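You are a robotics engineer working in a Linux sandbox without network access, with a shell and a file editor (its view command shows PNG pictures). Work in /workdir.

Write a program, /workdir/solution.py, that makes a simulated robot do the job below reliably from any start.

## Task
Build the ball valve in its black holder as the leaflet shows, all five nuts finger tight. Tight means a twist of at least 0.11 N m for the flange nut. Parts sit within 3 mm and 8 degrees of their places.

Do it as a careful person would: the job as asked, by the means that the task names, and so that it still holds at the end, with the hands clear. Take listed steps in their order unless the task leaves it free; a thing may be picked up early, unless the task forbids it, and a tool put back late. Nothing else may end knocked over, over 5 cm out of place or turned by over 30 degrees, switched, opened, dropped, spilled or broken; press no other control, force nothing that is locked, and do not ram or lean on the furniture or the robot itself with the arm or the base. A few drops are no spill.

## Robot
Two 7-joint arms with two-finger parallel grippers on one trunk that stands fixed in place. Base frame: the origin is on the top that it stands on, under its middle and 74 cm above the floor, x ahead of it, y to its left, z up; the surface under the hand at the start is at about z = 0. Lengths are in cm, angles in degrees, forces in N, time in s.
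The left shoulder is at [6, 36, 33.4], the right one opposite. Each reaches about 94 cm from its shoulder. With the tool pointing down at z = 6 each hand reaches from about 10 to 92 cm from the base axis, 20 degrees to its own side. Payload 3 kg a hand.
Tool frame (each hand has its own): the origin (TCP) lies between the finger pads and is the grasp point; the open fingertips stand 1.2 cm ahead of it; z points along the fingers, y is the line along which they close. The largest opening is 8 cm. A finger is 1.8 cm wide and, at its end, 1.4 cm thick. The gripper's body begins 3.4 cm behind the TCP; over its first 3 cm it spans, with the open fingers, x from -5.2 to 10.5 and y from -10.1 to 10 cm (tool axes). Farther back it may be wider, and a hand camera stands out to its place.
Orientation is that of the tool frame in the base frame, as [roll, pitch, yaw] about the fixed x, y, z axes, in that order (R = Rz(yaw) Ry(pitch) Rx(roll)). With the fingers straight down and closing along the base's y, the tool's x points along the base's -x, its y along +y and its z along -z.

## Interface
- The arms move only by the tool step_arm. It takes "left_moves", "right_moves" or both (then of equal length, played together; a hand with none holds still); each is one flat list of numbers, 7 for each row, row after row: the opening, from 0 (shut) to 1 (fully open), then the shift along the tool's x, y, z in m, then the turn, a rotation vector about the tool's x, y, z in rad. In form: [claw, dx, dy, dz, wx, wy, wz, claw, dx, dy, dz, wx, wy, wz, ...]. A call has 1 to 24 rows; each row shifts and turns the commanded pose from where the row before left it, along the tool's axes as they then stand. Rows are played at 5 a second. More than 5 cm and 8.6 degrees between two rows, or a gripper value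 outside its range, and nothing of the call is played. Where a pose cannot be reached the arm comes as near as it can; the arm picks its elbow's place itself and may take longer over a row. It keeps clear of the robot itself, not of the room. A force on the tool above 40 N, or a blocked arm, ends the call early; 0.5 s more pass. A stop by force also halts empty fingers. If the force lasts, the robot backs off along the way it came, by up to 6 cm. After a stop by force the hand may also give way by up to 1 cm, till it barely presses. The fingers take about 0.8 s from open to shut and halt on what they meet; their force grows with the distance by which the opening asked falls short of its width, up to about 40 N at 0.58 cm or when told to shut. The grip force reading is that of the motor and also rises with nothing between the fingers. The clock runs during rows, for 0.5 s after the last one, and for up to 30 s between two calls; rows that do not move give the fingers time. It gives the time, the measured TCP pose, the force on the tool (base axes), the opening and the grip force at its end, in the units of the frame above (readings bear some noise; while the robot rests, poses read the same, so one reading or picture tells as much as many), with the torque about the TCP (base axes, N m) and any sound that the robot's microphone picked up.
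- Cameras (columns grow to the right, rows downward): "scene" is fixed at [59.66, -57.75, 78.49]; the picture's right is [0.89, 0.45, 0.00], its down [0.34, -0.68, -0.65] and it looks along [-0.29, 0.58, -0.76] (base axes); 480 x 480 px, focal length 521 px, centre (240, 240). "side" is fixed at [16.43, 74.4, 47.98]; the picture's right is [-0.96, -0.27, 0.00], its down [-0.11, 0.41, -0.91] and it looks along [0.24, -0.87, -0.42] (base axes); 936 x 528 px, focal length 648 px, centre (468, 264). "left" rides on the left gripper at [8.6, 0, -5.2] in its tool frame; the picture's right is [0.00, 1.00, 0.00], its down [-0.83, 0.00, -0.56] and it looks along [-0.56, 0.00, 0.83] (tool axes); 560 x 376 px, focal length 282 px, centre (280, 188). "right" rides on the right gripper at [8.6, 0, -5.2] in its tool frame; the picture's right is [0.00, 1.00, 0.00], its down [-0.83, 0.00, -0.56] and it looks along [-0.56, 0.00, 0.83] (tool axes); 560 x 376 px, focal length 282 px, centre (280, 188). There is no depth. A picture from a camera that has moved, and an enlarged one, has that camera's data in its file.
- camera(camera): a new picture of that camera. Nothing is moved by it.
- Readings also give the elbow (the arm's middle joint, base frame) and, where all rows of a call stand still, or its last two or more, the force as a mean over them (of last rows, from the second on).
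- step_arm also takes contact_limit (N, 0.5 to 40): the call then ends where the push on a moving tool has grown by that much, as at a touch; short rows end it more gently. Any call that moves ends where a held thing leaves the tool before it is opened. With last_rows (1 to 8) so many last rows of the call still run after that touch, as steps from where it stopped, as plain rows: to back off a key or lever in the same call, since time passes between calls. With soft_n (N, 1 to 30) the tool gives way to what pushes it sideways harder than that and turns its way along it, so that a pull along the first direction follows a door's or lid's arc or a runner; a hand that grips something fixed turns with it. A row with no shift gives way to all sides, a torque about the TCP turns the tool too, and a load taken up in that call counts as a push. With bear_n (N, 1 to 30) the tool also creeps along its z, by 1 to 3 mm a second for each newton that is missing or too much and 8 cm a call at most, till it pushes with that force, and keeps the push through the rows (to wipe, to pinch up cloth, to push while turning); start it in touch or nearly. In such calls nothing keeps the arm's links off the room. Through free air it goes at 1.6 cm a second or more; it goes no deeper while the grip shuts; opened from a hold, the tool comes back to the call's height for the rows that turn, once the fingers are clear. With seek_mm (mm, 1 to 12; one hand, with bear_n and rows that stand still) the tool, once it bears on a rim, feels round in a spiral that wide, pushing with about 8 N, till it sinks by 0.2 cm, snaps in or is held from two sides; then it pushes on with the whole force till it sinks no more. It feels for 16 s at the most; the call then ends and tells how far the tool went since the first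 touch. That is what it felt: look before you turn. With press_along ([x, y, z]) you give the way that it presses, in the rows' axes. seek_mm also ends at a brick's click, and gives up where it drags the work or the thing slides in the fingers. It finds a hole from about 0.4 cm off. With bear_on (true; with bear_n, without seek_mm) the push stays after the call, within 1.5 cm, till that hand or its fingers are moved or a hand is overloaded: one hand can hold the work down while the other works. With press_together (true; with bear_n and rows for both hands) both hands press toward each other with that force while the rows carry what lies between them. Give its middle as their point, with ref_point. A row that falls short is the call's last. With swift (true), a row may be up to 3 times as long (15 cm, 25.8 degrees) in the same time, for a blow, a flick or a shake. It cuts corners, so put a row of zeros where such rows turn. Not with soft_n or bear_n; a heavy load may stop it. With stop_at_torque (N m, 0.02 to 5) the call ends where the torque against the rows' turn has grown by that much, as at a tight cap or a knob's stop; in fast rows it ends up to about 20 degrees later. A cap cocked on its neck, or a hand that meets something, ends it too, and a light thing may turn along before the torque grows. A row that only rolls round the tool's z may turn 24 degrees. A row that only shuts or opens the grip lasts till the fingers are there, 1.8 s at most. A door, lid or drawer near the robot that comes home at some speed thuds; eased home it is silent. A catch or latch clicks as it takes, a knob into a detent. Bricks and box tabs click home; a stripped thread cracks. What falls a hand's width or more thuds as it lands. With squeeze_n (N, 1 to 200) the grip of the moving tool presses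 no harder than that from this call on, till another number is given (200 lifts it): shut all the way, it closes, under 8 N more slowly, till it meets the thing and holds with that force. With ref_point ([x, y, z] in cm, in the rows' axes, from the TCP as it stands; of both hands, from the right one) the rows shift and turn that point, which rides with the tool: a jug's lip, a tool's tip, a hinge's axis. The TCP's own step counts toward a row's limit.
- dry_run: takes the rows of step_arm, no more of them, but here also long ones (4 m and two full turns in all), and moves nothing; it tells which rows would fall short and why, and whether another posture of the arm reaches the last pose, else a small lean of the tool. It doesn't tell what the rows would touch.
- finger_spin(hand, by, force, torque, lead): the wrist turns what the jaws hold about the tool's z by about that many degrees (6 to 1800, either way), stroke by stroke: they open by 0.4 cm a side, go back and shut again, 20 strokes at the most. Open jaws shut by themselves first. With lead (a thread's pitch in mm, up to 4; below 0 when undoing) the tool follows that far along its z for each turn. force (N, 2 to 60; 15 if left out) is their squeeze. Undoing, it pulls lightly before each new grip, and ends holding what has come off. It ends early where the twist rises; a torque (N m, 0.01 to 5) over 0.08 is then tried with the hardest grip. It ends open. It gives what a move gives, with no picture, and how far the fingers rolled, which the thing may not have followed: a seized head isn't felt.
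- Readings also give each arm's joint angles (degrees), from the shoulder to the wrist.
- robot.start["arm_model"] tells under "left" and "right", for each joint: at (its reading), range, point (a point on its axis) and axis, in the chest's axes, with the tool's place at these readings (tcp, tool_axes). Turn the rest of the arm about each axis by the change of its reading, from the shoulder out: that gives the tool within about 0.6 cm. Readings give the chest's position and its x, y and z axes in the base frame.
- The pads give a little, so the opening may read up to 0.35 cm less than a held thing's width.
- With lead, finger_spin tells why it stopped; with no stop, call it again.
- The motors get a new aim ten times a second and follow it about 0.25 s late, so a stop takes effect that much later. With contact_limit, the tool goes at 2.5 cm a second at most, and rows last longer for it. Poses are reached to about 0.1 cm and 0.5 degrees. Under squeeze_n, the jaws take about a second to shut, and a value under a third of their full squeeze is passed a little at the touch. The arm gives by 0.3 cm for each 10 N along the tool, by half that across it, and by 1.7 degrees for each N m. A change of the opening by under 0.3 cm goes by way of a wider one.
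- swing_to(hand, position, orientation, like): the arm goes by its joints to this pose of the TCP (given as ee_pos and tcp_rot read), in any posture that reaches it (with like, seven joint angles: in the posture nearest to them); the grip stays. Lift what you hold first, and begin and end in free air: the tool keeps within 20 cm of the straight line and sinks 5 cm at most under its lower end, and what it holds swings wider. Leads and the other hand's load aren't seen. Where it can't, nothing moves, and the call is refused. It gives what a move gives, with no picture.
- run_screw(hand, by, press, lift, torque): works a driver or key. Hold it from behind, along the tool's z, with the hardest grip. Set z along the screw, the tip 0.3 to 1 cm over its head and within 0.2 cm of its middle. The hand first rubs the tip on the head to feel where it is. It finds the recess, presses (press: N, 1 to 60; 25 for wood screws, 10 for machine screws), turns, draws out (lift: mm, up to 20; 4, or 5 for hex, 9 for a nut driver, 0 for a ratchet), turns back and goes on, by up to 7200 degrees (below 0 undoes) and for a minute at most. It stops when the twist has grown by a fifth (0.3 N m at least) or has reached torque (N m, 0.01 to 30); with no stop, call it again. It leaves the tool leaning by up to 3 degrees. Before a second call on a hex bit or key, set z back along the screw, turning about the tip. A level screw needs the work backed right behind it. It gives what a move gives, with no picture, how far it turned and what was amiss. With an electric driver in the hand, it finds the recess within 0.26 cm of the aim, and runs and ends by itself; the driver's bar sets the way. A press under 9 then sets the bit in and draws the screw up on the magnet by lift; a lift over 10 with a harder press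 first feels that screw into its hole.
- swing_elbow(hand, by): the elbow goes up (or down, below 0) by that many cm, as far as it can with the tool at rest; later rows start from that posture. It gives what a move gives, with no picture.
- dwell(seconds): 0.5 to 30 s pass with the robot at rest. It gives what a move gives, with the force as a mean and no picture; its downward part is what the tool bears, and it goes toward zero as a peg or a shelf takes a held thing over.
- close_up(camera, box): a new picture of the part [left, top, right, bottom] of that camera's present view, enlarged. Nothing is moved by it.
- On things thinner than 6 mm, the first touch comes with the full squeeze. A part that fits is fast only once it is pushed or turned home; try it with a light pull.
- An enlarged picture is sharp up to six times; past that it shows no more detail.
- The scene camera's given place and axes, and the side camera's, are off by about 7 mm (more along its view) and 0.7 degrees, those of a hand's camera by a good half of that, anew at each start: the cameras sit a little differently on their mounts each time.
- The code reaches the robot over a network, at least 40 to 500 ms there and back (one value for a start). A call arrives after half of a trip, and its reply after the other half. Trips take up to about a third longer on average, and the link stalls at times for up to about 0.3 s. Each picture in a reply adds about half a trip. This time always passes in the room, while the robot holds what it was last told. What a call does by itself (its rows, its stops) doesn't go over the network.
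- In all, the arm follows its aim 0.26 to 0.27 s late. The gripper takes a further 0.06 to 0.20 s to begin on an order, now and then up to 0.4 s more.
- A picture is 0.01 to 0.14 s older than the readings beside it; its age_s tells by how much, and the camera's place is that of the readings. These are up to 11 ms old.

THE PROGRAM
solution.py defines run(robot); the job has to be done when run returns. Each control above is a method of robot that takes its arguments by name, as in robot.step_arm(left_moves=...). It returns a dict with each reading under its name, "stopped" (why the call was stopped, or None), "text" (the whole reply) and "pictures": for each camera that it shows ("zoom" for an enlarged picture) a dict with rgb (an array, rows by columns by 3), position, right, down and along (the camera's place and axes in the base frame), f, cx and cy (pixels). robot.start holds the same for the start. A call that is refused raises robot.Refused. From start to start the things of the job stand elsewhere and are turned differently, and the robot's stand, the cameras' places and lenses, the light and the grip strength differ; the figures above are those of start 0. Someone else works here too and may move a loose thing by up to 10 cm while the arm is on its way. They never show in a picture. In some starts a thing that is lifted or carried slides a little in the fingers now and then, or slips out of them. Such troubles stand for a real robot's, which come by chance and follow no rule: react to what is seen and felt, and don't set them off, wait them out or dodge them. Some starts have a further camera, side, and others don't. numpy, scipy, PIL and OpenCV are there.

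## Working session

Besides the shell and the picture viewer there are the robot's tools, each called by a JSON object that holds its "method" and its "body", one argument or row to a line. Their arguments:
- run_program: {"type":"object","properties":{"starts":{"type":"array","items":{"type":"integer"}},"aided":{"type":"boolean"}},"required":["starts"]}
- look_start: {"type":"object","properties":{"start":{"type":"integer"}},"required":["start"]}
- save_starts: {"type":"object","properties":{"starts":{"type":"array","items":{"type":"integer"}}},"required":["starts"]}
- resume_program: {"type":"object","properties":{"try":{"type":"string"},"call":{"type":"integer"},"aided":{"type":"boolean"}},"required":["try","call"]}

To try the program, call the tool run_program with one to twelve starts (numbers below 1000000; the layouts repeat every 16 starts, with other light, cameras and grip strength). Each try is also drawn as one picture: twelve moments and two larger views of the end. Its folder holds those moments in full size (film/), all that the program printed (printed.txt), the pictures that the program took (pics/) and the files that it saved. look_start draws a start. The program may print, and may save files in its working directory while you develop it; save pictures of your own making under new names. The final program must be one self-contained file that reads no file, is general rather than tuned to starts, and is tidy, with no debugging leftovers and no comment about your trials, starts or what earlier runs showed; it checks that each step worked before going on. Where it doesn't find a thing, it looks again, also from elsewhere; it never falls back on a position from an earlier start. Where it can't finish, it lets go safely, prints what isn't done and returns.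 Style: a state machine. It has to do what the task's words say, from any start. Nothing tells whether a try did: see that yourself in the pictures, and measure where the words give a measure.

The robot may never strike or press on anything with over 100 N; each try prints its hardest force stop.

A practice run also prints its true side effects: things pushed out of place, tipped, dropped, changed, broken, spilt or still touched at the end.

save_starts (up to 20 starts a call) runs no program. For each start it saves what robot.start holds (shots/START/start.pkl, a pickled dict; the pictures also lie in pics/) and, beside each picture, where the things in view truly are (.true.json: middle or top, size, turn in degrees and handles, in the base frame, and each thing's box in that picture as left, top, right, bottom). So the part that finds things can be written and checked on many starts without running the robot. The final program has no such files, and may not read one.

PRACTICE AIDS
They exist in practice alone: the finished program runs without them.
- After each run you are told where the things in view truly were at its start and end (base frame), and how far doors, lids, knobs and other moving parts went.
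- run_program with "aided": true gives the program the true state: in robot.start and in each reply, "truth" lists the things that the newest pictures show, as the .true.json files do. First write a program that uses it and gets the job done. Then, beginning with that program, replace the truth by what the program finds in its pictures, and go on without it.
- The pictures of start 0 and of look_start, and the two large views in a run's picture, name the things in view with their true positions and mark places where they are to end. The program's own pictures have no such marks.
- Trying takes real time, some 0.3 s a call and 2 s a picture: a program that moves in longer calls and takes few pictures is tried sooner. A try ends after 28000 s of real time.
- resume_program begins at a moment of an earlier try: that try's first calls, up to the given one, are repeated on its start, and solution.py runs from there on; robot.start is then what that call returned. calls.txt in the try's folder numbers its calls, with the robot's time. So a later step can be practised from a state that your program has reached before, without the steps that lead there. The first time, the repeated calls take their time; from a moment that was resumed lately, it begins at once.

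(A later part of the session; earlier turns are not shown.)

```bash
cd /workdir; cat src/d_vision.py src/e_finding.py
```

```text
# ---------------------------------------------------------------- pictures and edge fitting


class View:
    """A picture and its camera's pose.

    Pixels that bulky things cover are masked out; blockers are bodies close to what is looked at.
    """

    def __init__(self, picture, mount=None):
        self.rgb = np.ascontiguousarray(picture["rgb"])
        self.f = picture["f"]
        self.centre = np.array([picture["cx"], picture["cy"]]) - 0.5
        axes = np.column_stack([picture["right"], picture["down"], picture["along"]])
        self.reported = frame(picture["position"], Rotation.from_matrix(axes).as_matrix())
        self.pose = self.reported if mount is None else self.reported @ mount
        self.size = np.array(self.rgb.shape[1::-1])
        self.masked = np.zeros(self.rgb.shape[:2], np.uint8)
        self.blockers = []
        self._gradients, self._responses = {}, {}

    @property
    def eye(self):
        return self.pose[:3, 3]

    def project(self, points):
        local = (np.asarray(points, float) - self.eye) @ self.pose[:3, :3]
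        return local[..., :2] / np.maximum(local[..., 2:], 1e-3) * self.f + self.centre

    def ray(self, pixels):
        xy = (np.asarray(pixels, float) - self.centre) / self.f
        return np.concatenate([xy, np.ones_like(xy[..., :1])], axis=-1) @ self.pose[:3, :3].T

    def on_level(self, pixels, z):
        ray = self.ray(pixels)
        return self.eye + ray * (z - self.eye[2]) / np.minimum(ray[..., 2:], -1e-3)

    def scale(self, point):
        """Pixels to the cm at a point."""
        return self.f / max((point - self.eye) @ self.pose[:3, 2], 1.0)

    def silhouette(self, slabs, pose):
        covered = np.zeros_like(self.masked)
        for slab in slabs:
            points = apply(pose, slab.hull())
            ahead = (points - self.eye) @ self.pose[:3, 2]
            if ahead.max() > 1:
                farthest = points[np.argmax(ahead)]
                share = np.clip((ahead.max() - 1) / np.maximum(ahead.max() - ahead, 1e-6), 0, 1)
                pixels = self.project(farthest + share[:, None] * (points - farthest))
                cv2.fillConvexPoly(covered, cv2.convexHull(np.round(pixels).astype(np.int32)), 1)
        return covered

    def mask(self, slabs, pose, margin=0):
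        """Mask what the slabs cover, and so many pixels round it."""
        self.masked |= cv2.dilate(self.silhouette(slabs, pose), np.ones((2 * margin + 1,) * 2, np.uint8))

    def shows(self, points, margin=3):
        pixels = self.project(points)
        shown = ((pixels > margin) & (pixels < self.size - 1 - margin)).all(-1)
        shown[shown] = self.masked[tuple(pixels[shown].astype(int).T[::-1])] == 0
        for shape, pose in self.blockers:
            back = inverse(pose)
            shown[shown] = ~shape.hides(apply(back, points[shown]), apply(back, self.eye))
        return shown

    def without(self, shape, others=()):
        """The same picture with this shape no longer among the blockers, and with further ones."""
        view = copy.copy(self)
        view.blockers = [body for body in self.blockers if body[0] is not shape] + list(others)
        return view

    def rgb_at(self, points):
        return self.rgb[tuple(np.round(self.project(points)).astype(int).T[::-1])].astype(np.float32)

    def colours(self, rgb):
        """Which of these pixels of the picture are plainly green, red or of brass."""
        sample = self.rgb[::8, ::8].astype(np.float32) + 6
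        red, green, blue = np.moveaxis(rgb.astype(np.float32) + 6, -1, 0)
        blue = blue * np.clip(np.median(sample[..., 1] / sample[..., 2]), 0.8, 1.15)
        is_red = (red > 1.7 * green) & (green < 1.35 * blue)
        return {"green": (green > 1.15 * blue) & (green > 1.25 * red),
                "red": is_red,
                "brass": (red > 1.35 * blue) & (red > 0.85 * green) & ~is_red}

    def gradients(self, blur, zoom=1.0):
        if (blur, zoom) not in self._gradients:
            image = np.sqrt(self.rgb.astype(np.float32) + 8) * 20
            image = cv2.GaussianBlur(cv2.resize(image, None, fx=zoom, fy=zoom, interpolation=cv2.INTER_AREA), (0, 0), blur)
            self._gradients[blur, zoom] = [cv2.Sobel(image, cv2.CV_32F, *order) * (blur / 8) for order in ((1, 0), (0, 1))]
        return self._gradients[blur, zoom]

    def responses(self, zoom):
        """For eight directions, how surely an edge runs across each pixel of the shrunken picture."""
        if zoom not in self._responses:
            gx, gy = self.gradients(0.9, zoom)
            xx, xy, yy = (gx * gx).sum(-1), (gx * gy).sum(-1), (gy * gy).sum(-1)
            maps = []
            for angle in np.arange(8) * np.pi / 8:
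                c, s = float(np.cos(angle)), float(np.sin(angle))
                strength = np.sqrt(np.maximum(4 * (c * c * xx + 2 * c * s * xy + s * s * yy) - 3 * (xx + yy), 0))
                worth = strength / (strength + 6)
                maps.append(np.pad(worth - 0.5 * cv2.blur(worth, (9, 9)), 1))
            self._responses[zoom] = np.array(maps)
        return self._responses[zoom]

    def sweep(self, shape, pose, offsets, grain):
        """The summed edge response of the shape at each offset from the pose, and its number of points."""
        points, _, normals = self.model_edges(shape, pose)
        step = len(points) // 120 + 1
        zoom = min(1.0, round(1 / (grain * self.scale(pose[:3, 3])), 1) or 0.1)
        maps = self.responses(zoom)
        direction = np.round(np.arctan2(normals[::step, 1], normals[::step, 0]) * 8 / np.pi).astype(int) % 8
        local = ((points[::step] - self.eye) @ self.pose[:3, :3]).astype(np.float32)
        moved = (offsets @ self.pose[:3, :3]).astype(np.float32)
        gain = np.float32(self.f * zoom) / np.maximum(local[:, 2, None] + moved[:, 2], 1)
        column, row = (np.clip((local[:, k, None] + moved[:, k]) * gain + float((self.centre[k] + 0.5) * zoom + 1),
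                               0, maps.shape[2 - k] - 1).astype(np.int32) for k in (0, 1))
        index = (direction[:, None] * maps.shape[1] + row) * maps.shape[2] + column
        return maps.ravel()[index].sum(0) * step, len(points)

    def edge_strength(self, pixels, normals, blur):
        """The contrast across the normals at these pixels (n, k, 2), less that along them."""
        gx, gy = (cv2.remap(g, pixels.astype(np.float32), None, cv2.INTER_LINEAR) for g in self.gradients(blur))
        nx, ny = normals[:, 0, None, None], normals[:, 1, None, None]
        across = ((gx * nx + gy * ny) ** 2).sum(-1)
        along = ((gy * nx - gx * ny) ** 2).sum(-1)
        return np.sqrt(np.maximum(across - 3 * along, 0))

    def model_edges(self, shape, pose):
        """The shape's edge points that show here, their pixels and their normals in the picture."""
        points, tangents = shape.edges(apply(inverse(pose), self.eye))
        points, tangents = apply(pose, points), tangents @ pose[:3, :3].T
        shown = self.shows(points)
        points, tangents = points[shown], tangents[shown]
        pixels = self.project(points)
        direction = unit(self.project(points + 0.01 * tangents) - pixels)
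        return points, pixels, direction[:, ::-1] * [1, -1]

    def match(self, pixels, normals, reach):
        """For each model edge, the offset of the likeliest picture edge within reach, and its weight."""
        blur = 1.0 if reach < 8 else 1.6
        offsets = np.linspace(-reach, reach, 2 * int(np.ceil(reach / blur * 1.5)) + 1)
        strength = self.edge_strength(pixels[:, None] + offsets[:, None] * normals[:, None], normals, blur)
        before, here, after = strength[:, :-2], strength[:, 1:-1], strength[:, 2:]
        worth = here / (here + 6) * (here > before) * (here >= after) * (here > 0.8)
        best = np.argmax(worth * np.exp(-(offsets[1:-1] / reach) ** 2), axis=1)
        rows = np.arange(len(pixels))
        a, b, c = before[rows, best], here[rows, best], after[rows, best]
        fine = np.clip((c - a) / (2 * np.maximum(2 * b - a - c, 1e-6)), -0.5, 0.5)
        return offsets[best + 1] + fine * (offsets[1] - offsets[0]), worth[rows, best]

    def sensitivity(self, points, normals):
        """How many pixels each edge moves along its normal per cm that its point moves."""
        local = (points - self.eye) @ self.pose[:3, :3]
        inward = -(normals * local[:, :2]).sum(1) / local[:, 2]
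        return np.c_[normals, inward] * (self.f / local[:, 2:]) @ self.pose[:3, :3].T


def grid(radius, step, heights=(0.0,)):
    """Offsets that fill a level disc at each of the heights."""
    ticks = np.arange(-round(radius / step), round(radius / step) + 1) * step
    offsets = np.array(list(itertools.product(ticks, ticks, heights)))
    return offsets[np.hypot(offsets[:, 0], offsets[:, 1]) <= radius + step / 2]


def search(shape, poses, views, offsets, grain):
    """Each pose moved by the offset that best puts its edges on those in the views; the best comes first."""
    found = []
    for pose in poses:
        sums, counts = zip(*(view.sweep(shape, pose, offsets, grain) for view in views))
        scores = (np.sum(sums, axis=0) - 0.1 * sum(counts)) / np.sqrt(sum(counts) + 20)
        found.append((float(scores.max()), frame(offsets[np.argmax(scores)]) @ pose))
    return sorted(found, key=lambda entry: -entry[0])


def fit(shape, pose, views, spread, reaches=(0.3, 0.2, 0.12, 0.07, 0.05), prior=None):
    """Pull the shape's edges onto those in the views.

    spread gives how far the pose may plausibly lie from the prior: three shifts (cm) and three turns
    (degrees) along the base axes, or a 6 x 6 matrix whose columns are such steps (cm and rad).
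    """
    prior = pose if prior is None else prior
    if np.ndim(spread) == 1:
        spread = np.diag(np.r_[spread[:3], np.radians(spread[3:])])
    for reach in reaches:
        blocks = []
        for view in views:
            points, pixels, normals = view.model_edges(shape, pose)
            if len(points) >= 5:
                limit = max(2.5, reach * view.scale(pose[:3, 3]))
                offsets, worth = view.match(pixels, normals, limit)
                gain = view.sensitivity(points, normals)
                slopes = np.c_[gain, np.cross(points - pose[:3, 3], gain)]
                blocks.append(np.c_[np.c_[slopes, offsets] / limit, worth])
        if not blocks:
            break
        rows = np.vstack(blocks)
        moved = np.r_[pose[:3, 3] - prior[:3, 3], rotvec(pose @ inverse(prior))]
        amounts = robust_solve(rows[:, :6] @ spread, rows[:, 6] + rows[:, :6] @ moved, rows[:, 7], rows[:, 6])
        pose = nudged(prior, spread @ amounts)
    return pose


def robust_solve(slopes, offsets, worth, misfit):
    """Least squares that shrugs off stray matches; each unknown has a prior of one."""
    for width in (1.0, 0.6, 0.4, 0.3, 0.25):
        weights = 4 * worth / (1 + (misfit / width) ** 2) ** 1.5
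        normal = slopes.T @ (slopes * weights[:, None]) + np.eye(slopes.shape[1])
        amounts = np.linalg.solve(normal, slopes.T @ (weights * offsets))
        misfit = offsets - slopes @ amounts
    return amounts


def support(shape, pose, views, slack=0.04, along=None):
    """The share of the shape's visible edges that the views bear out.

    With along, each edge counts by how much a shift in that direction would move it.
    """
    borne, total = 0.0, 5.0 if along is None else 1.0
    for view in views:
        points, pixels, normals = view.model_edges(shape, pose)
        if len(points) >= 5:
            scale = view.scale(pose[:3, 3])
            limit = max(1.0, slack * scale)
            offsets, worth = view.match(pixels, normals, 2 * limit + 1)
            counts = np.ones(len(points)) if along is None else (view.sensitivity(points, normals) @ along / scale) ** 2
            borne += counts @ (np.minimum(2.5 * worth, 1) * np.exp(-(offsets / limit) ** 4 / 2))
            total += counts.sum()
    return float(borne / total)


def calibrate(views, holder):
    """Find each hand camera's true mount and the holder's pose from each hand's views of the holder."""
    hands = list(views)
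    guesses = [holder @ turn(Z, degrees) for degrees in (-3, -1.5, 0, 1.5, 3)]
    marks = HOLDER.rims[0, ::5]
    seen = {}
    for view in itertools.chain(*views.values()):
        view.pose = view.reported
        pose = search(HOLDER, guesses, [view], grid(2.0, 0.15), 0.15)[0][1]
        pose = fit(HOLDER_MARKS, pose, [view], (0.3, 0.3, 0.6, 1, 1, 1), (0.25, 0.15, 0.1))
        seen[view] = view.project(apply(pose, marks))
    spread = np.r_[1, 1, 0, 0, 0, 0.05, np.tile(np.repeat([0.5, 0.01], 3), len(hands))]
    steps, guess = np.zeros(len(spread)), holder
    for reach in (None, None, 0.15, 0.1, 0.07, 0.05, 0.05):
        blocks = []
        for k, hand in enumerate(hands):
            for view in views[hand]:
                view.pose = view.reported @ nudged(np.eye(4), steps[6 * k + 6:6 * k + 12])
                limit = max(2.5, (reach or 0.3) * view.scale(holder[:3, 3]))
                if reach:
                    points, pixels, normals = view.model_edges(HOLDER_MARKS, holder)
                    offsets, worth = view.match(pixels, normals, limit)
                else:
                    points, normals = np.repeat(apply(holder, marks), 2, axis=0), np.tile(np.eye(2), (len(marks), 1))
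                    offsets = (seen[view] - view.project(points[::2])).ravel()
                    worth = np.ones(len(points))
                gain = view.sensitivity(points, normals)
                slopes = np.zeros((len(points), len(spread)))
                slopes[:, :6] = np.c_[gain, np.cross(points - holder[:3, 3], gain)]
                slopes[:, 6 * k + 6:6 * k + 12] = -np.c_[gain @ view.pose[:3, :3],
                                                         np.cross(points - view.eye, gain) @ view.pose[:3, :3]]
                blocks.append(np.c_[np.c_[slopes, offsets] / limit, worth])
        rows = np.vstack(blocks)
        slopes, offsets, worth = rows[:, :-2], rows[:, -2], rows[:, -1]
        steps = spread * robust_solve(slopes * spread, offsets + slopes @ steps, worth, offsets * bool(reach))
        holder = nudged(guess, steps[:6])
    return {hand: nudged(np.eye(4), steps[6 * k + 6:6 * k + 12]) for k, hand in enumerate(hands)}, holder


def locate(kind, views, point, radius, ground, thorough=False):
    """The pose of a part of this kind near the point, and the merit of that find."""
    radius += 0.25 * min(kind.reach - 1, 3)
    heights = np.arange(0, 1.7, 2.5 * kind.grain) if len(views) > 1 else (0.0, 0.8)
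    floor = ground.height(point + grid(radius + 1, 1.0)).min()
    poses = [shift(*point[:2], floor - kind.lowest(rest)) @ rest for rest in kind.rests]
    spread = (0.2, 0.2, 0.3, 12, 12, 12) if len(views) > 1 else (0.2, 0.2, 0.1, 4, 4, 12)
    leaders = []
    for band in ([0.0], [0.8], heights) if thorough else (heights,):
        offsets = grid(radius, kind.grain * (2 if len(band) > 1 else 1.2), band)
        found = search(kind.shape, poses, views, offsets, 1.5 * kind.grain)
        tilts = [round(tilt_of(pose)) for _, pose in found]
        leaders += [pose for k, (_, pose) in enumerate(found) if k < 3 or tilts[k] not in tilts[:k]]
    pose, worth = best_fit(kind, leaders, views, spread)
    if thorough:
        poses = [frame(pose[:3, 3], rest[:3, :3]) for rest in kind.rests]
        found = search(kind.shape, poses, views, grid(0.12, 0.06, (-0.1, 0, 0.1)), 0.6 * kind.grain)
        pose, worth = best_fit(kind, [pose] + [each for _, each in found[:4]], views, spread)
    return pose, worth


def best_fit(kind, poses, views, spread):
    reaches = kind.grain * np.array([3, 2.2, 1.5, 1, 0.7])
    fits = [fit(kind.shape, pose, views, spread, reaches) for pose in poses]
    return max(((pose, merit(kind, pose, views)) for pose in fits), key=lambda entry: entry[1])


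def merit(kind, pose, views):
    """About 1 where the views show such a part in that pose, and well under 0.7 where they do not."""
    shown = max(view.shows(apply(pose, kind.shape.rims[0, ::3])).mean() for view in views)
    worth = support(kind.shape, pose, views) / kind.clarity * min(1.0, shown / 0.35)
    return worth if has_colour(kind, pose, views) else 0.6 * worth


def has_colour(kind, pose, views):
    """Whether the part's faces have its colour.  Brass may flare up white, and steel mirrors anything."""
    points, _, sides, faces = kind.shape.rims
    shades, shares = [], []
    for view in views:
        eye = apply(inverse(pose), view.eye)
        facing = ((eye - points) * faces).sum(1) > 0
        inner = apply(pose, (points - 0.18 * sides)[facing])
        outer = pose[:3, 3] + np.pad(circle(2 * kind.reach + 1).sample(0.5)[0], ((0, 0), (0, 1)))
        inner, outer = (view.rgb_at(spots[view.shows(spots)]) for spots in (inner, outer))
        if len(inner) > 5:
            around = np.median(outer.sum(1) if len(outer) > 5 else inner.sum(1))
            if kind.colour == "black":
                around = max(around, np.median(view.rgb[::8, ::8].sum(-1)))
            shades.append(np.median(inner.sum(1)) / around)
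            shares.append({name: pixels.mean() for name, pixels in view.colours(inner).items()})
    if not shades:
        return False
    strongest = {name: max(share[name] for share in shares) for name in shares[0]}
    if kind.colour in strongest:
        return strongest[kind.colour] > 0.3 or (kind.colour == "brass" and min(shades) > 1.25)
    if max(strongest.values()) > 0.5:
        return False
    return (max(shades) < 0.75) == (kind.colour == "black") or kind in (NUT, BALL)


def settled(kind, pose, views, ground):
    """The pose made exact if the part plainly stands flat on a level surface."""
    under = ground.height(apply(pose, kind.shape.rims[0]))
    for rest in (UPRIGHT, FLIPPED):
        tilt = align((pose @ rest)[:3, 2], Z)
        level = frame(pose[:3, 3], (tilt @ pose)[:3, :3])
        level[2, 3] += under.max() - kind.lowest(level)
        if np.ptp(under) < 0.1 and angle_of(tilt) < 20 / np.sqrt(kind.reach) and distance(level, pose) < 0.3:
            level, worth = best_fit(kind, [level], views, (0.2, 0.2, 0.02, 0, 0, 10))
            if worth > merit(kind, pose, views) - 0.12:
                return level
    return pose


def slid(kind, pose, pinched, axis, view):
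    """The pose of a part that is pinched at a point along an axis: this one, unless it has plainly sunk or tipped."""
    downward = unit(np.cross(axis, np.cross(axis, Z)))

    def worth(candidate):
        return support(kind.shape, candidate, [view], 0.06, downward) + support(kind.shape, candidate, [view], 0.06)

    def refined(start, freedom):
        tipping = np.r_[np.cross(axis, start[:3, 3] - pinched), axis]
        spread = np.array([np.r_[0.005 * X, 0, 0, 0], np.r_[0.005 * Y, 0, 0, 0], np.r_[0.02 * axis, 0, 0, 0],
                           np.r_[freedom * downward, 0, 0, 0], 0.3 * freedom * tipping]).T
        return fit(kind.shape, start, [view], spread, (0.15, 0.1, 0.06, 0.04))

    sunk = np.outer(np.arange(-0.1, 2.0, 0.08), downward)
    tipped = [frame(pinched) @ turn(axis, degrees) @ frame(-pinched) @ pose for degrees in range(-45, 46, 3)]
    poses = [refined(pose, 0.01), refined(max((frame(offset) @ pose for offset in sunk), key=worth), 0.03),
             refined(search(kind.shape, tipped, [view], sunk, kind.grain)[0][1], 0.05)]
    best = np.argmax([worth(each) - handicap for each, handicap in zip(poses, (0, 0.2, 0.4))])
    changed = np.linalg.norm(apply(poses[best], kind.focus) - apply(pose, kind.focus)) > 0.25
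    return poses[best] if best and (changed or angle_of(inverse(pose) @ poses[best]) > 6) else pose


def blobs(view, colour, least_area, height):
    """The middles of the patches of this colour that are at least so many square cm, the largest first."""
    mask = view.colours(cv2.blur(view.rgb, (3, 3)))[colour].astype(np.uint8) & (1 - view.masked)
    _, _, stats, middles = cv2.connectedComponentsWithStats(cv2.morphologyEx(mask, cv2.MORPH_CLOSE, np.ones((5, 5))))
    points = view.on_level(middles[1:], height)
    areas = stats[1:, cv2.CC_STAT_AREA] / np.array([view.scale(point) ** 2 for point in points])
    return [points[k] for k in np.argsort(-areas) if areas[k] > least_area]


def knots(view):
    """Points of the table round which edges run every way, each with its strength."""
    scale = view.scale(view.on_level(view.centre, 1.0))
    zoom = min(1.0, round(10 / scale, 1))
    gx, gy = view.gradients(0.9, zoom)
    damping = 1 / (np.sqrt((gx * gx + gy * gy).sum(-1)) + 3)
    xx, xy, yy = (cv2.GaussianBlur((a * b).sum(-1) * damping, (0, 0), 0.7 * scale * zoom)
                  for a, b in ((gx, gx), (gx, gy), (gy, gy)))
    strength = (xx + yy) / 2 - np.hypot((xx - yy) / 2, xy)
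    peaks = (strength == ndimage.maximum_filter(strength, int(1.1 * scale * zoom) | 1)) & (strength > 1.2)
    points = view.on_level((np.argwhere(peaks)[:, ::-1] + 0.5) / zoom - 0.5, 1.2)
    shown = view.shows(points, 8)
    return list(zip(strength[peaks][shown], points[shown]))


@dataclass(eq=False)
class Spot:
    """Something that lies about: for each kind that it might be, its pose and the merit of that guess."""
    point: np.ndarray
    guesses: dict
    views: list = field(default_factory=list)  # the close views, once it has been examined

    LUMP = Shape([Slab(circle(1.5), -0.6, 0.4)])

    @property
    def kind(self):
        best = max(self.guesses, key=self.merit)
        return best if self.merit(best) > 0.7 else None

    @property
    def pose(self):
        return frame(self.point) if self.kind is None else self.guesses[self.kind][0]

    @property
    def body(self):
        return self.LUMP if self.kind is None else self.kind.shape, self.pose

    def merit(self, kind):
        return self.guesses[kind][1] if kind in self.guesses else 0.0

    def promise(self, kind):
        return 1.6 * self.merit(kind) - 0.6 * max(map(self.merit, self.guesses))

    def covers(self, point, margin):
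        shape, pose = self.body
        return shape.depth(apply(inverse(pose), point * [1, 1, 0] + np.outer(np.arange(0, 12, 0.3), Z))).max() > -margin


def guess(kinds, views, point, radius, ground):
    return Spot(point, {kind: locate(kind, views, point, radius, ground) for kind in kinds})


def find_spots(views, area, known, wanted, ground):
    """The spots in these views that are not known yet, as guesses among the wanted kinds.

    area holds points that cover the part of the table that counts.
    """
    def showing(point):
        shown = [view for view in views if view.shows(point[None], 8)[0]]
        return sorted(shown, key=lambda view: np.linalg.norm(view.project(point) - view.centre))[:2]

    def strongest_knots():
        return sorted((knot for view in views for knot in knots(view)
                       if np.linalg.norm(area - knot[1], axis=1).min() < 3), key=lambda knot: -knot[0])

    found = []
    for kind in [kind for kind in (GASKET, LEVER, BONNET) if kind in wanted]:
        if kind is BONNET:
            points = [point for _, point in strongest_knots()]
        else:
            points = [point for view in views for point in blobs(view, kind.colour, 5, 1.3)[:1]]
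        spots = [guess([kind], showing(point), point, 1.5, ground) for point in points[:25] if showing(point)]
        best = max(spots, key=lambda spot: spot.merit(kind), default=None)
        if best and best.kind:
            found.append(best)
            for view in views:
                view.mask(kind.shape.solids, best.pose, 3)
    small = [kind for kind in wanted if kind not in (GASKET, LEVER, BONNET)]
    for strength, point in strongest_knots():
        kinds = small if strength > 3 else [kind for kind in small if kind is STEEL_WASHER]
        if kinds and not any(spot.covers(point, 0.5) for spot in known + found):
            found.append(guess(kinds, showing(point), point, 1.2, ground))
    return found


def find_holder(view):
    """The holder's pose, with its y axis away from the robot, or None."""
    brightness = view.rgb.max(-1).astype(np.float32)

    def surroundings(point):
        pixels = view.project(point * [1, 1, 0] + np.c_[circle(11).sample(0.5)[0], np.ones(68)])
        return np.percentile(cv2.remap(brightness, pixels[None].astype(np.float32), None, cv2.INTER_LINEAR,
                                       borderMode=cv2.BORDER_REPLICATE), 30)

    found = [search(HOLDER, [shift(*point[:2]) @ turn(Z, yaw) for yaw in range(0, 180, 6)], [view], grid(4, 0.3), 0.25)[0]
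             for point in sorted(blobs(view, "brass", 8, 4.5), key=surroundings)[:3]]
    if not found:
        return None
    pose = fit(HOLDER, max(found, key=lambda entry: entry[0])[1], [view], (0.5, 0.5, 0, 0, 0, 4), (0.6, 0.4, 0.3))
    if support(HOLDER, pose, [view], 0.25) < 0.6:
        return None
    return pose if pose[:2, 1] @ pose[:2, 3] > 0 else pose @ turn(Z, 180)


def find_leaflet(views, holder):
    """The leaflet's pose behind the holder, or None."""
    guesses = [holder @ shift(y=20) @ turn(Z, yaw) for yaw in np.arange(-16, 17, 2)]
    pose = search(LEAFLET, guesses, views, grid(17, 0.5), 0.5)[0][1]
    pose = fit(LEAFLET, pose, views, (1, 1, 0, 0, 0, 2), (0.8, 0.5, 0.4))
    return pose if support(LEAFLET, pose, views, 0.4) > 0.5 else None
```

```bash
cd /workdir; cat src/f_kinematics.py src/g_terrain.py src/h_arm.py
```

```text
# ---------------------------------------------------------------- kinematics


class Chain:
    """One arm's joints; all methods work on many postures at once."""

    EASY = np.radians([0, 0, 0, 110, 0, 70, -45])
    PULL = np.array([0.2, 0.3, 1.0, 0.2, 0.5, 0.3, 0.1])

    def __init__(self, model, chest):
        self.zero = np.radians(model["at"])
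        self.low, self.high = np.radians(model["range"]).T
        self.points = apply(chest, model["point"])
        self.axes = unit(model["axis"]) @ chest[:3, :3].T
        axes = Rotation.from_matrix(np.transpose(model["tool_axes"])).as_matrix()
        self.tool = chest @ frame(model["tcp"], axes)
        self.cross = np.array([np.cross(np.eye(3), axis) for axis in self.axes])

    def forward(self, joints):
        """The tool poses, and each joint's point and axis."""
        delta = (joints - self.zero)[..., None, None]
        turns = np.eye(3) + np.sin(delta) * self.cross + (1 - np.cos(delta)) * (self.cross @ self.cross)
        moves = np.zeros(turns.shape[:2] + (4, 4))
        moves[..., :3, :3] = turns
        moves[..., :3, 3] = self.points - np.einsum("njab,jb->nja", turns, self.points)
        moves[..., 3, 3] = 1
        for k in range(1, 7):
            moves[:, k] = moves[:, k - 1] @ moves[:, k]
        points = np.einsum("njab,jb->nja", moves[..., :3, :3], self.points) + moves[..., :3, 3]
        return moves[:, 6] @ self.tool, points, np.einsum("njab,jb->nja", moves[..., :3, :3], self.axes)

    def solve(self, goals, seeds, rounds=40, ease=0.0):
        """Postures near the seeds that reach the goals, and which of them do."""
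        joints = np.array(seeds, float)
        for k in range(rounds + 1):
            tools, points, axes = self.forward(joints)
            twist = Rotation.from_matrix(goals[:, :3, :3] @ tools[:, :3, :3].transpose(0, 2, 1)).as_rotvec()
            error = np.c_[(goals[:, :3, 3] - tools[:, :3, 3]) / 30, twist]
            if k == rounds:
                return joints, np.abs(error).max(1) < 0.004
            jacobian = np.concatenate([np.cross(axes, tools[:, None, :3, 3] - points) / 30, axes], axis=2)
            mapping = jacobian @ np.linalg.inv(jacobian.transpose(0, 2, 1) @ jacobian + 0.002 * np.eye(6))
            crowding = np.maximum(self.low + 0.3 - joints, 0) - np.maximum(joints - self.high + 0.3, 0)
            wish = (ease * self.PULL * (self.EASY - joints) + 0.5 * crowding) * (k < rounds - 4)
            step = wish + np.einsum("nja,na->nj", mapping, error - np.einsum("nja,nj->na", jacobian, wish))
            step /= np.maximum(np.abs(step).max(1, keepdims=True) / 0.5, 1)
            joints = np.clip(joints + step, self.low, self.high)

    def margin(self, joints):
        """Degrees left to the nearest joint limit."""
        return np.degrees(np.minimum(joints - self.low, self.high - joints).min(-1))

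    def seeds(self, goals, elbow=0.0):
        """Elbow-up first guesses that face the goals."""
        seeds = np.tile(self.EASY, (len(goals), 1))
        sight = goals[:, :3, 3] - 21 * goals[:, :3, 2] - self.points[0]
        seeds[:, 0] = (np.arctan2(sight[:, 1], sight[:, 0]) - np.radians(elbow)) * self.axes[0, 2]
        seeds[:, 2] = np.radians(elbow) * self.axes[0, 2]
        tools, _, axes = self.forward(seeds)
        rolled = np.einsum("na,na->n", np.cross(tools[:, :3, 1], goals[:, :3, 1]), axes[:, 6])
        seeds[:, 6] += np.arctan2(rolled, np.einsum("na,na->n", tools[:, :3, 1], goals[:, :3, 1]))
        return np.clip(seeds, self.low, self.high)


# ---------------------------------------------------------------- keeping clear


def block_points(slab, spacing):
    """Points on a block's front face and along its edges."""
    low, high = slab.hull().min(0), slab.hull().max(0)
    points = np.array(list(itertools.product(*(np.linspace(a, b, int(np.ceil((b - a) / spacing)) + 1)
                                               for a, b in zip(low, high)))))
    faces = (np.isclose(points, low) | np.isclose(points, high)).sum(1)
    return points[(faces >= 2) | np.isclose(points[:, 2], high[2])]


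FINGER_POINTS = np.vstack([block_points(slab, spacing) for slab, spacing in zip(finger_blocks(0.002), (0.3, 0.5, 0.6) * 2)])
BODY_POINTS = np.vstack([block_points(slab, spacing)
                         for slab, spacing in zip(HAND_BLOCKS, (0.6, 1.0, 0.8, 0.8, 0.8, 2.0, 2.5))])


def finger_points(opening):
    return FINGER_POINTS + np.outer(np.sign(FINGER_POINTS[:, 1]) * opening / 2, Y)


class Terrain:
    """Height maps of everything on the table, each grown sideways by one of the margins."""

    MARGINS = (0.1, 0.3, 0.8)
    CORNER, CELLS, CELL = np.array([-30.0, -105.0]), (1350, 2100), 0.1

    def __init__(self, bodies):
        self.maps = np.zeros((len(self.MARGINS), *self.CELLS), np.float32)
        hulls = [apply(pose, slab.hull()) for shape, pose in bodies for slab in shape.solids]
        for hull in sorted(hulls, key=lambda points: points[:, 2].max()):
            cells = (hull[:, :2] - self.CORNER)[:, ::-1] / self.CELL - 0.5
            polygon = cv2.convexHull(np.round(cells * 16).astype(np.int32))
            for heights, margin in zip(self.maps, self.MARGINS):
                cv2.fillConvexPoly(heights, polygon, hull[:, 2].max(), shift=4)
                cv2.polylines(heights, [polygon], True, hull[:, 2].max(), round(2 * margin / self.CELL) - 1, shift=4)

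    def height(self, points, level=0):
        cells = ((np.asarray(points)[..., :2] - self.CORNER) / self.CELL).astype(np.int32)
        return self.maps[level, np.clip(cells[..., 0], 0, self.CELLS[0] - 1), np.clip(cells[..., 1], 0, self.CELLS[1] - 1)]

    def gaps(self, poses, points):
        """For each pose and margin, how far the lowest of the points stays above what is under it."""
        placed = points @ poses[:, :3, :3].transpose(0, 2, 1) + poses[:, None, :3, 3]
        return np.stack([(placed[..., 2] - self.height(placed, level)).min(1) for level in range(len(self.MARGINS))], axis=1)

    def hand_gaps(self, poses, *openings):
        fingers = np.vstack([finger_points(opening) for opening in openings])
        return np.minimum(self.gaps(poses, fingers), self.gaps(poses, BODY_POINTS) - 0.15)

    def in_sight(self, point, eye):
        ray = point + np.outer(np.arange(3.0, np.linalg.norm(eye - point), 0.5), unit(eye - point))
        return bool((ray[:, 2] > self.height(ray, 2)).all())


# ---------------------------------------------------------------- the arms

CRUISE = 33.0  # the height from which a hand may swing freely over the leaflet
WIDE_OPEN = 8.0
DOWN = turn(Y, 180)
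FOLDED, ERECT = (-45, 0, 100, 0, 125, 0), (0, 0, 55, 0, 125, 0)  # joints two to seven


def pointing(yaw, pitch=0.0):
    """Fingers down, the camera looking toward yaw; a positive pitch steepens its view."""
    return turn(Z, yaw) @ turn(Y, pitch) @ DOWN


def at_height(pose, z):
    return shift(z=z - pose[2, 3]) @ pose


class Arm:
    """One arm with its gripper and camera.  Both arms share the readings."""

    def __init__(self, robot, name, readings):
        self.robot, self.name, self.readings = robot, name, readings
        chest = frame(readings["chest position"], np.transpose(readings["chest axes"]))
        self.chain = Chain(readings["arm_model"][name], chest)
        self.base = self.chain.points[0] * [1, 1, 0]
        self.mount = np.eye(4)
        self.camera_offset = np.zeros(3)
        self.aim = self.pose
        self.claw = WIDE_OPEN
        self.parked = None
        self.room = None
        self.steadying = False

    @property
    def pose(self):
        rotation = Rotation.from_euler("xyz", self.readings[f"{self.name}_tcp_rot"], degrees=True)
        return frame(self.readings[f"{self.name}_ee_pos"], rotation.as_matrix())

    @property
    def joints(self):
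        return np.radians(self.readings[f"{self.name}_joint angles"])

    @property
    def opening(self):
        return self.readings[f"{self.name}_opening"]

    @property
    def torque(self):
        """About the vertical."""
        return self.readings[f"{self.name}_wrist_torque"][2]

    def bearing(self, point):
        return np.degrees(np.arctan2(*(point - self.base)[1::-1]))

    def postures(self, poses):
        """A roomy elbow-up posture for each pose, and its degrees to the nearest joint limit (-1: out of reach)."""
        elbows = np.repeat([0.0, 40.0, -40.0], len(poses))
        goals = np.tile(poses, (3, 1, 1))
        joints, reached = self.chain.solve(goals, self.chain.seeds(goals, elbows), 30, 0.1)
        margins = np.where(reached, self.chain.margin(joints), -1).reshape(3, -1)
        best = np.argmax(np.minimum(margins, 8) - [[0], [0.5], [0.5]], axis=0)
        each = np.arange(len(poses))
        return joints.reshape(3, -1, 7)[best, each], margins[best, each]

    def rolls(self, degrees, sink):
        """Quick rows that roll the tool about its own axis and shift it along that."""
        count = int(np.ceil(abs(degrees) / 23.5))
        return [[self.claw / WIDE_OPEN, 0, 0, sink / 100 / count, 0, 0, np.radians(degrees) / count]] * count

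    def rows(self, poses, step, turn_step=8.0):
        rows, last = [], self.aim
        for pose in poses:
            count = int(np.ceil(max(distance(last, pose) / step, angle_of(inverse(last) @ pose) / turn_step, 1e-3)))
            path = [between(last, pose, k / count) for k in range(count + 1)]
            for a, b in zip(path, path[1:]):
                change = inverse(a) @ b
                rows.append([self.claw / WIDE_OPEN, *(change[:3, 3] / 100), *rotvec(change)])
            last = pose
        return rows

    def play(self, rows, **options):
        """Play rows and return why they were stopped, if they were."""
        stopped = None
        for first in range(0, len(rows), 24):
            batch = np.array(rows[first:first + 24], float)
            reply = self.robot.step_arm(**{f"{self.name}_moves": batch.ravel().tolist()}, **options)
            self.readings.update(reply)
            self.parked, stopped = None, reply["stopped"]
            for row in batch:
                self.aim = self.aim @ frame(100 * row[1:4], Rotation.from_rotvec(row[4:]).as_matrix())
            if stopped or distance(self.aim, self.pose) > 0.3 or angle_of(inverse(self.aim) @ self.pose) > 2:
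                self.aim = self.pose
                return stopped or "out of reach"
        return stopped

    def move(self, *poses, step=4.0, turn_step=8.0, **options):
        return self.play(self.rows(poses, step, turn_step), **options)

    def home_in(self, *poses, **options):
        """A move whose first stretch makes up for how far the tool now stands from its aim."""
        lag = self.aim @ inverse(self.pose)
        return self.move(*[lag @ pose for pose in poses], **options)

    def sink_to(self, pose):
        """Come straight down to the pose, ever more gently, unless something is in the way."""
        return self.move(shift(z=1.6) @ pose, step=1.5) or self.move(shift(z=0.45) @ pose, step=0.25, contact_limit=4) \
            or self.home_in(pose, step=0.15, contact_limit=4)

    def feel_in(self):
        """Bear down lightly and feel round till what is held sinks in."""
        self.play(self.pause(2), bear_n=6, seek_mm=3, press_along=(-self.aim[2, :3]).tolist())
        self.aim = self.pose

    def can_move(self, *poses):
        rows = np.array(self.rows(poses, 1e3, 1e3))
        return "fall short" not in self.robot.dry_run(**{f"{self.name}_moves": rows.ravel().tolist()})["text"]

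    def pause(self, count=1):
        """Rows that stand still, so that the fingers can move."""
        return [[self.claw / WIDE_OPEN, 0, 0, 0, 0, 0, 0]] * count

    def set_opening(self, opening):
        self.claw = min(opening, WIDE_OPEN)
        return self.play(self.pause(2))

    def rise(self, height=CRUISE):
        if self.aim[2, 3] < height - 1 and self.move(at_height(self.aim, height)):
            self.move(at_height(self.aim, height))

    def swing(self, pose, joints):
        """Go by the joints, if that way is clear of the room, and say whether it got there."""
        way = self.chain.forward(np.linspace(self.joints, joints, 16)[2:])[0]
        if self.room.hand_gaps(way, WIDE_OPEN)[:, 2].min() < 0:
            return False
        angles = Rotation.from_matrix(pose[:3, :3]).as_euler("xyz", degrees=True)
        try:
            reply = self.robot.swing_to(hand=self.name, position=pose[:3, 3].tolist(), orientation=angles.tolist(),
                                        like=np.degrees(joints).tolist())
        except self.robot.Refused:
            return False
        self.readings.update(reply)
        arrived = not reply["stopped"] and distance(pose, self.pose) < 0.3
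        self.aim, self.parked = pose if arrived else self.pose, None
        return arrived

    def stand(self, posture, heading):
        joints = np.radians([np.clip(heading, -155, 155) * self.chain.axes[0, 2], *posture])
        return self.swing(self.chain.forward(joints[None])[0][0], joints)

    def travel(self, pose, joints):
        """Rise and swing to a high pose, if need be by way of the folded posture."""
        self.rise()
        if self.swing(pose, joints):
            return True
        if not all(self.stand(FOLDED, self.bearing(at[:3, 3])) for at in (self.aim, pose)):
            return False
        return self.swing(pose, joints)

    def get_above(self, tool, joints):
        """Travel to a high pose from which the tool can sink straight to this pose, and say whether it can."""
        for height in (CRUISE, CRUISE - 6, CRUISE - 12):
            high = at_height(tool, max(height, tool[2, 3] + 6))
            (posture,), (reached,) = self.chain.solve(high[None], joints[None])
            if reached and self.chain.margin(posture) > 2:
                return self.travel(high, posture) and self.can_move(tool)
        return False

    def park(self, away_from):
        """Fold up; if the other arm is to work close by, turn away from there as well."""
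        side = np.sign(self.base[1])
        near = np.linalg.norm((away_from - self.base)[:2]) < 38
        wanted = side * (np.clip(side * self.bearing(2 * self.base - away_from) % 360, 90, 150) if near else 15)
        if self.steadying or self.parked is not None and (not near or abs(wanted - self.parked) < 15):
            return
        if self.parked is None:
            self.rise()
            self.stand(FOLDED, self.bearing(self.aim[:3, 3]))
        if self.stand(FOLDED, wanted):
            if near:
                self.stand(ERECT, wanted)
            self.parked = wanted

    def picture(self, point=None, size=None):
        """A view from the hand's camera, enlarged round the point so that it is size cm high."""
        if point is None:
            reply = self.robot.camera(camera=self.name)
        else:
            lens = self.readings["lenses"][self.name]
            local = apply(inverse(self.pose @ CAMERA @ self.mount), point)
            whole = np.array(lens["rgb"].shape[1::-1])
            box = whole * np.clip(size * lens["f"] / local[2] / whole[1], 1 / 6, 1)
            corner = np.clip(local[:2] / local[2] * lens["f"] + whole / 2 - box / 2, 0, whole - box)
            reply = self.robot.close_up(camera=self.name, box=np.r_[corner, corner + box].round().astype(int).tolist())
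        picture, = reply["pictures"].values()
        view = View({**picture, "position": picture["position"] - self.camera_offset}, self.mount)
        view.blockers.append((Shape(finger_blocks(self.opening), 5.0), self.pose))
        return view
```

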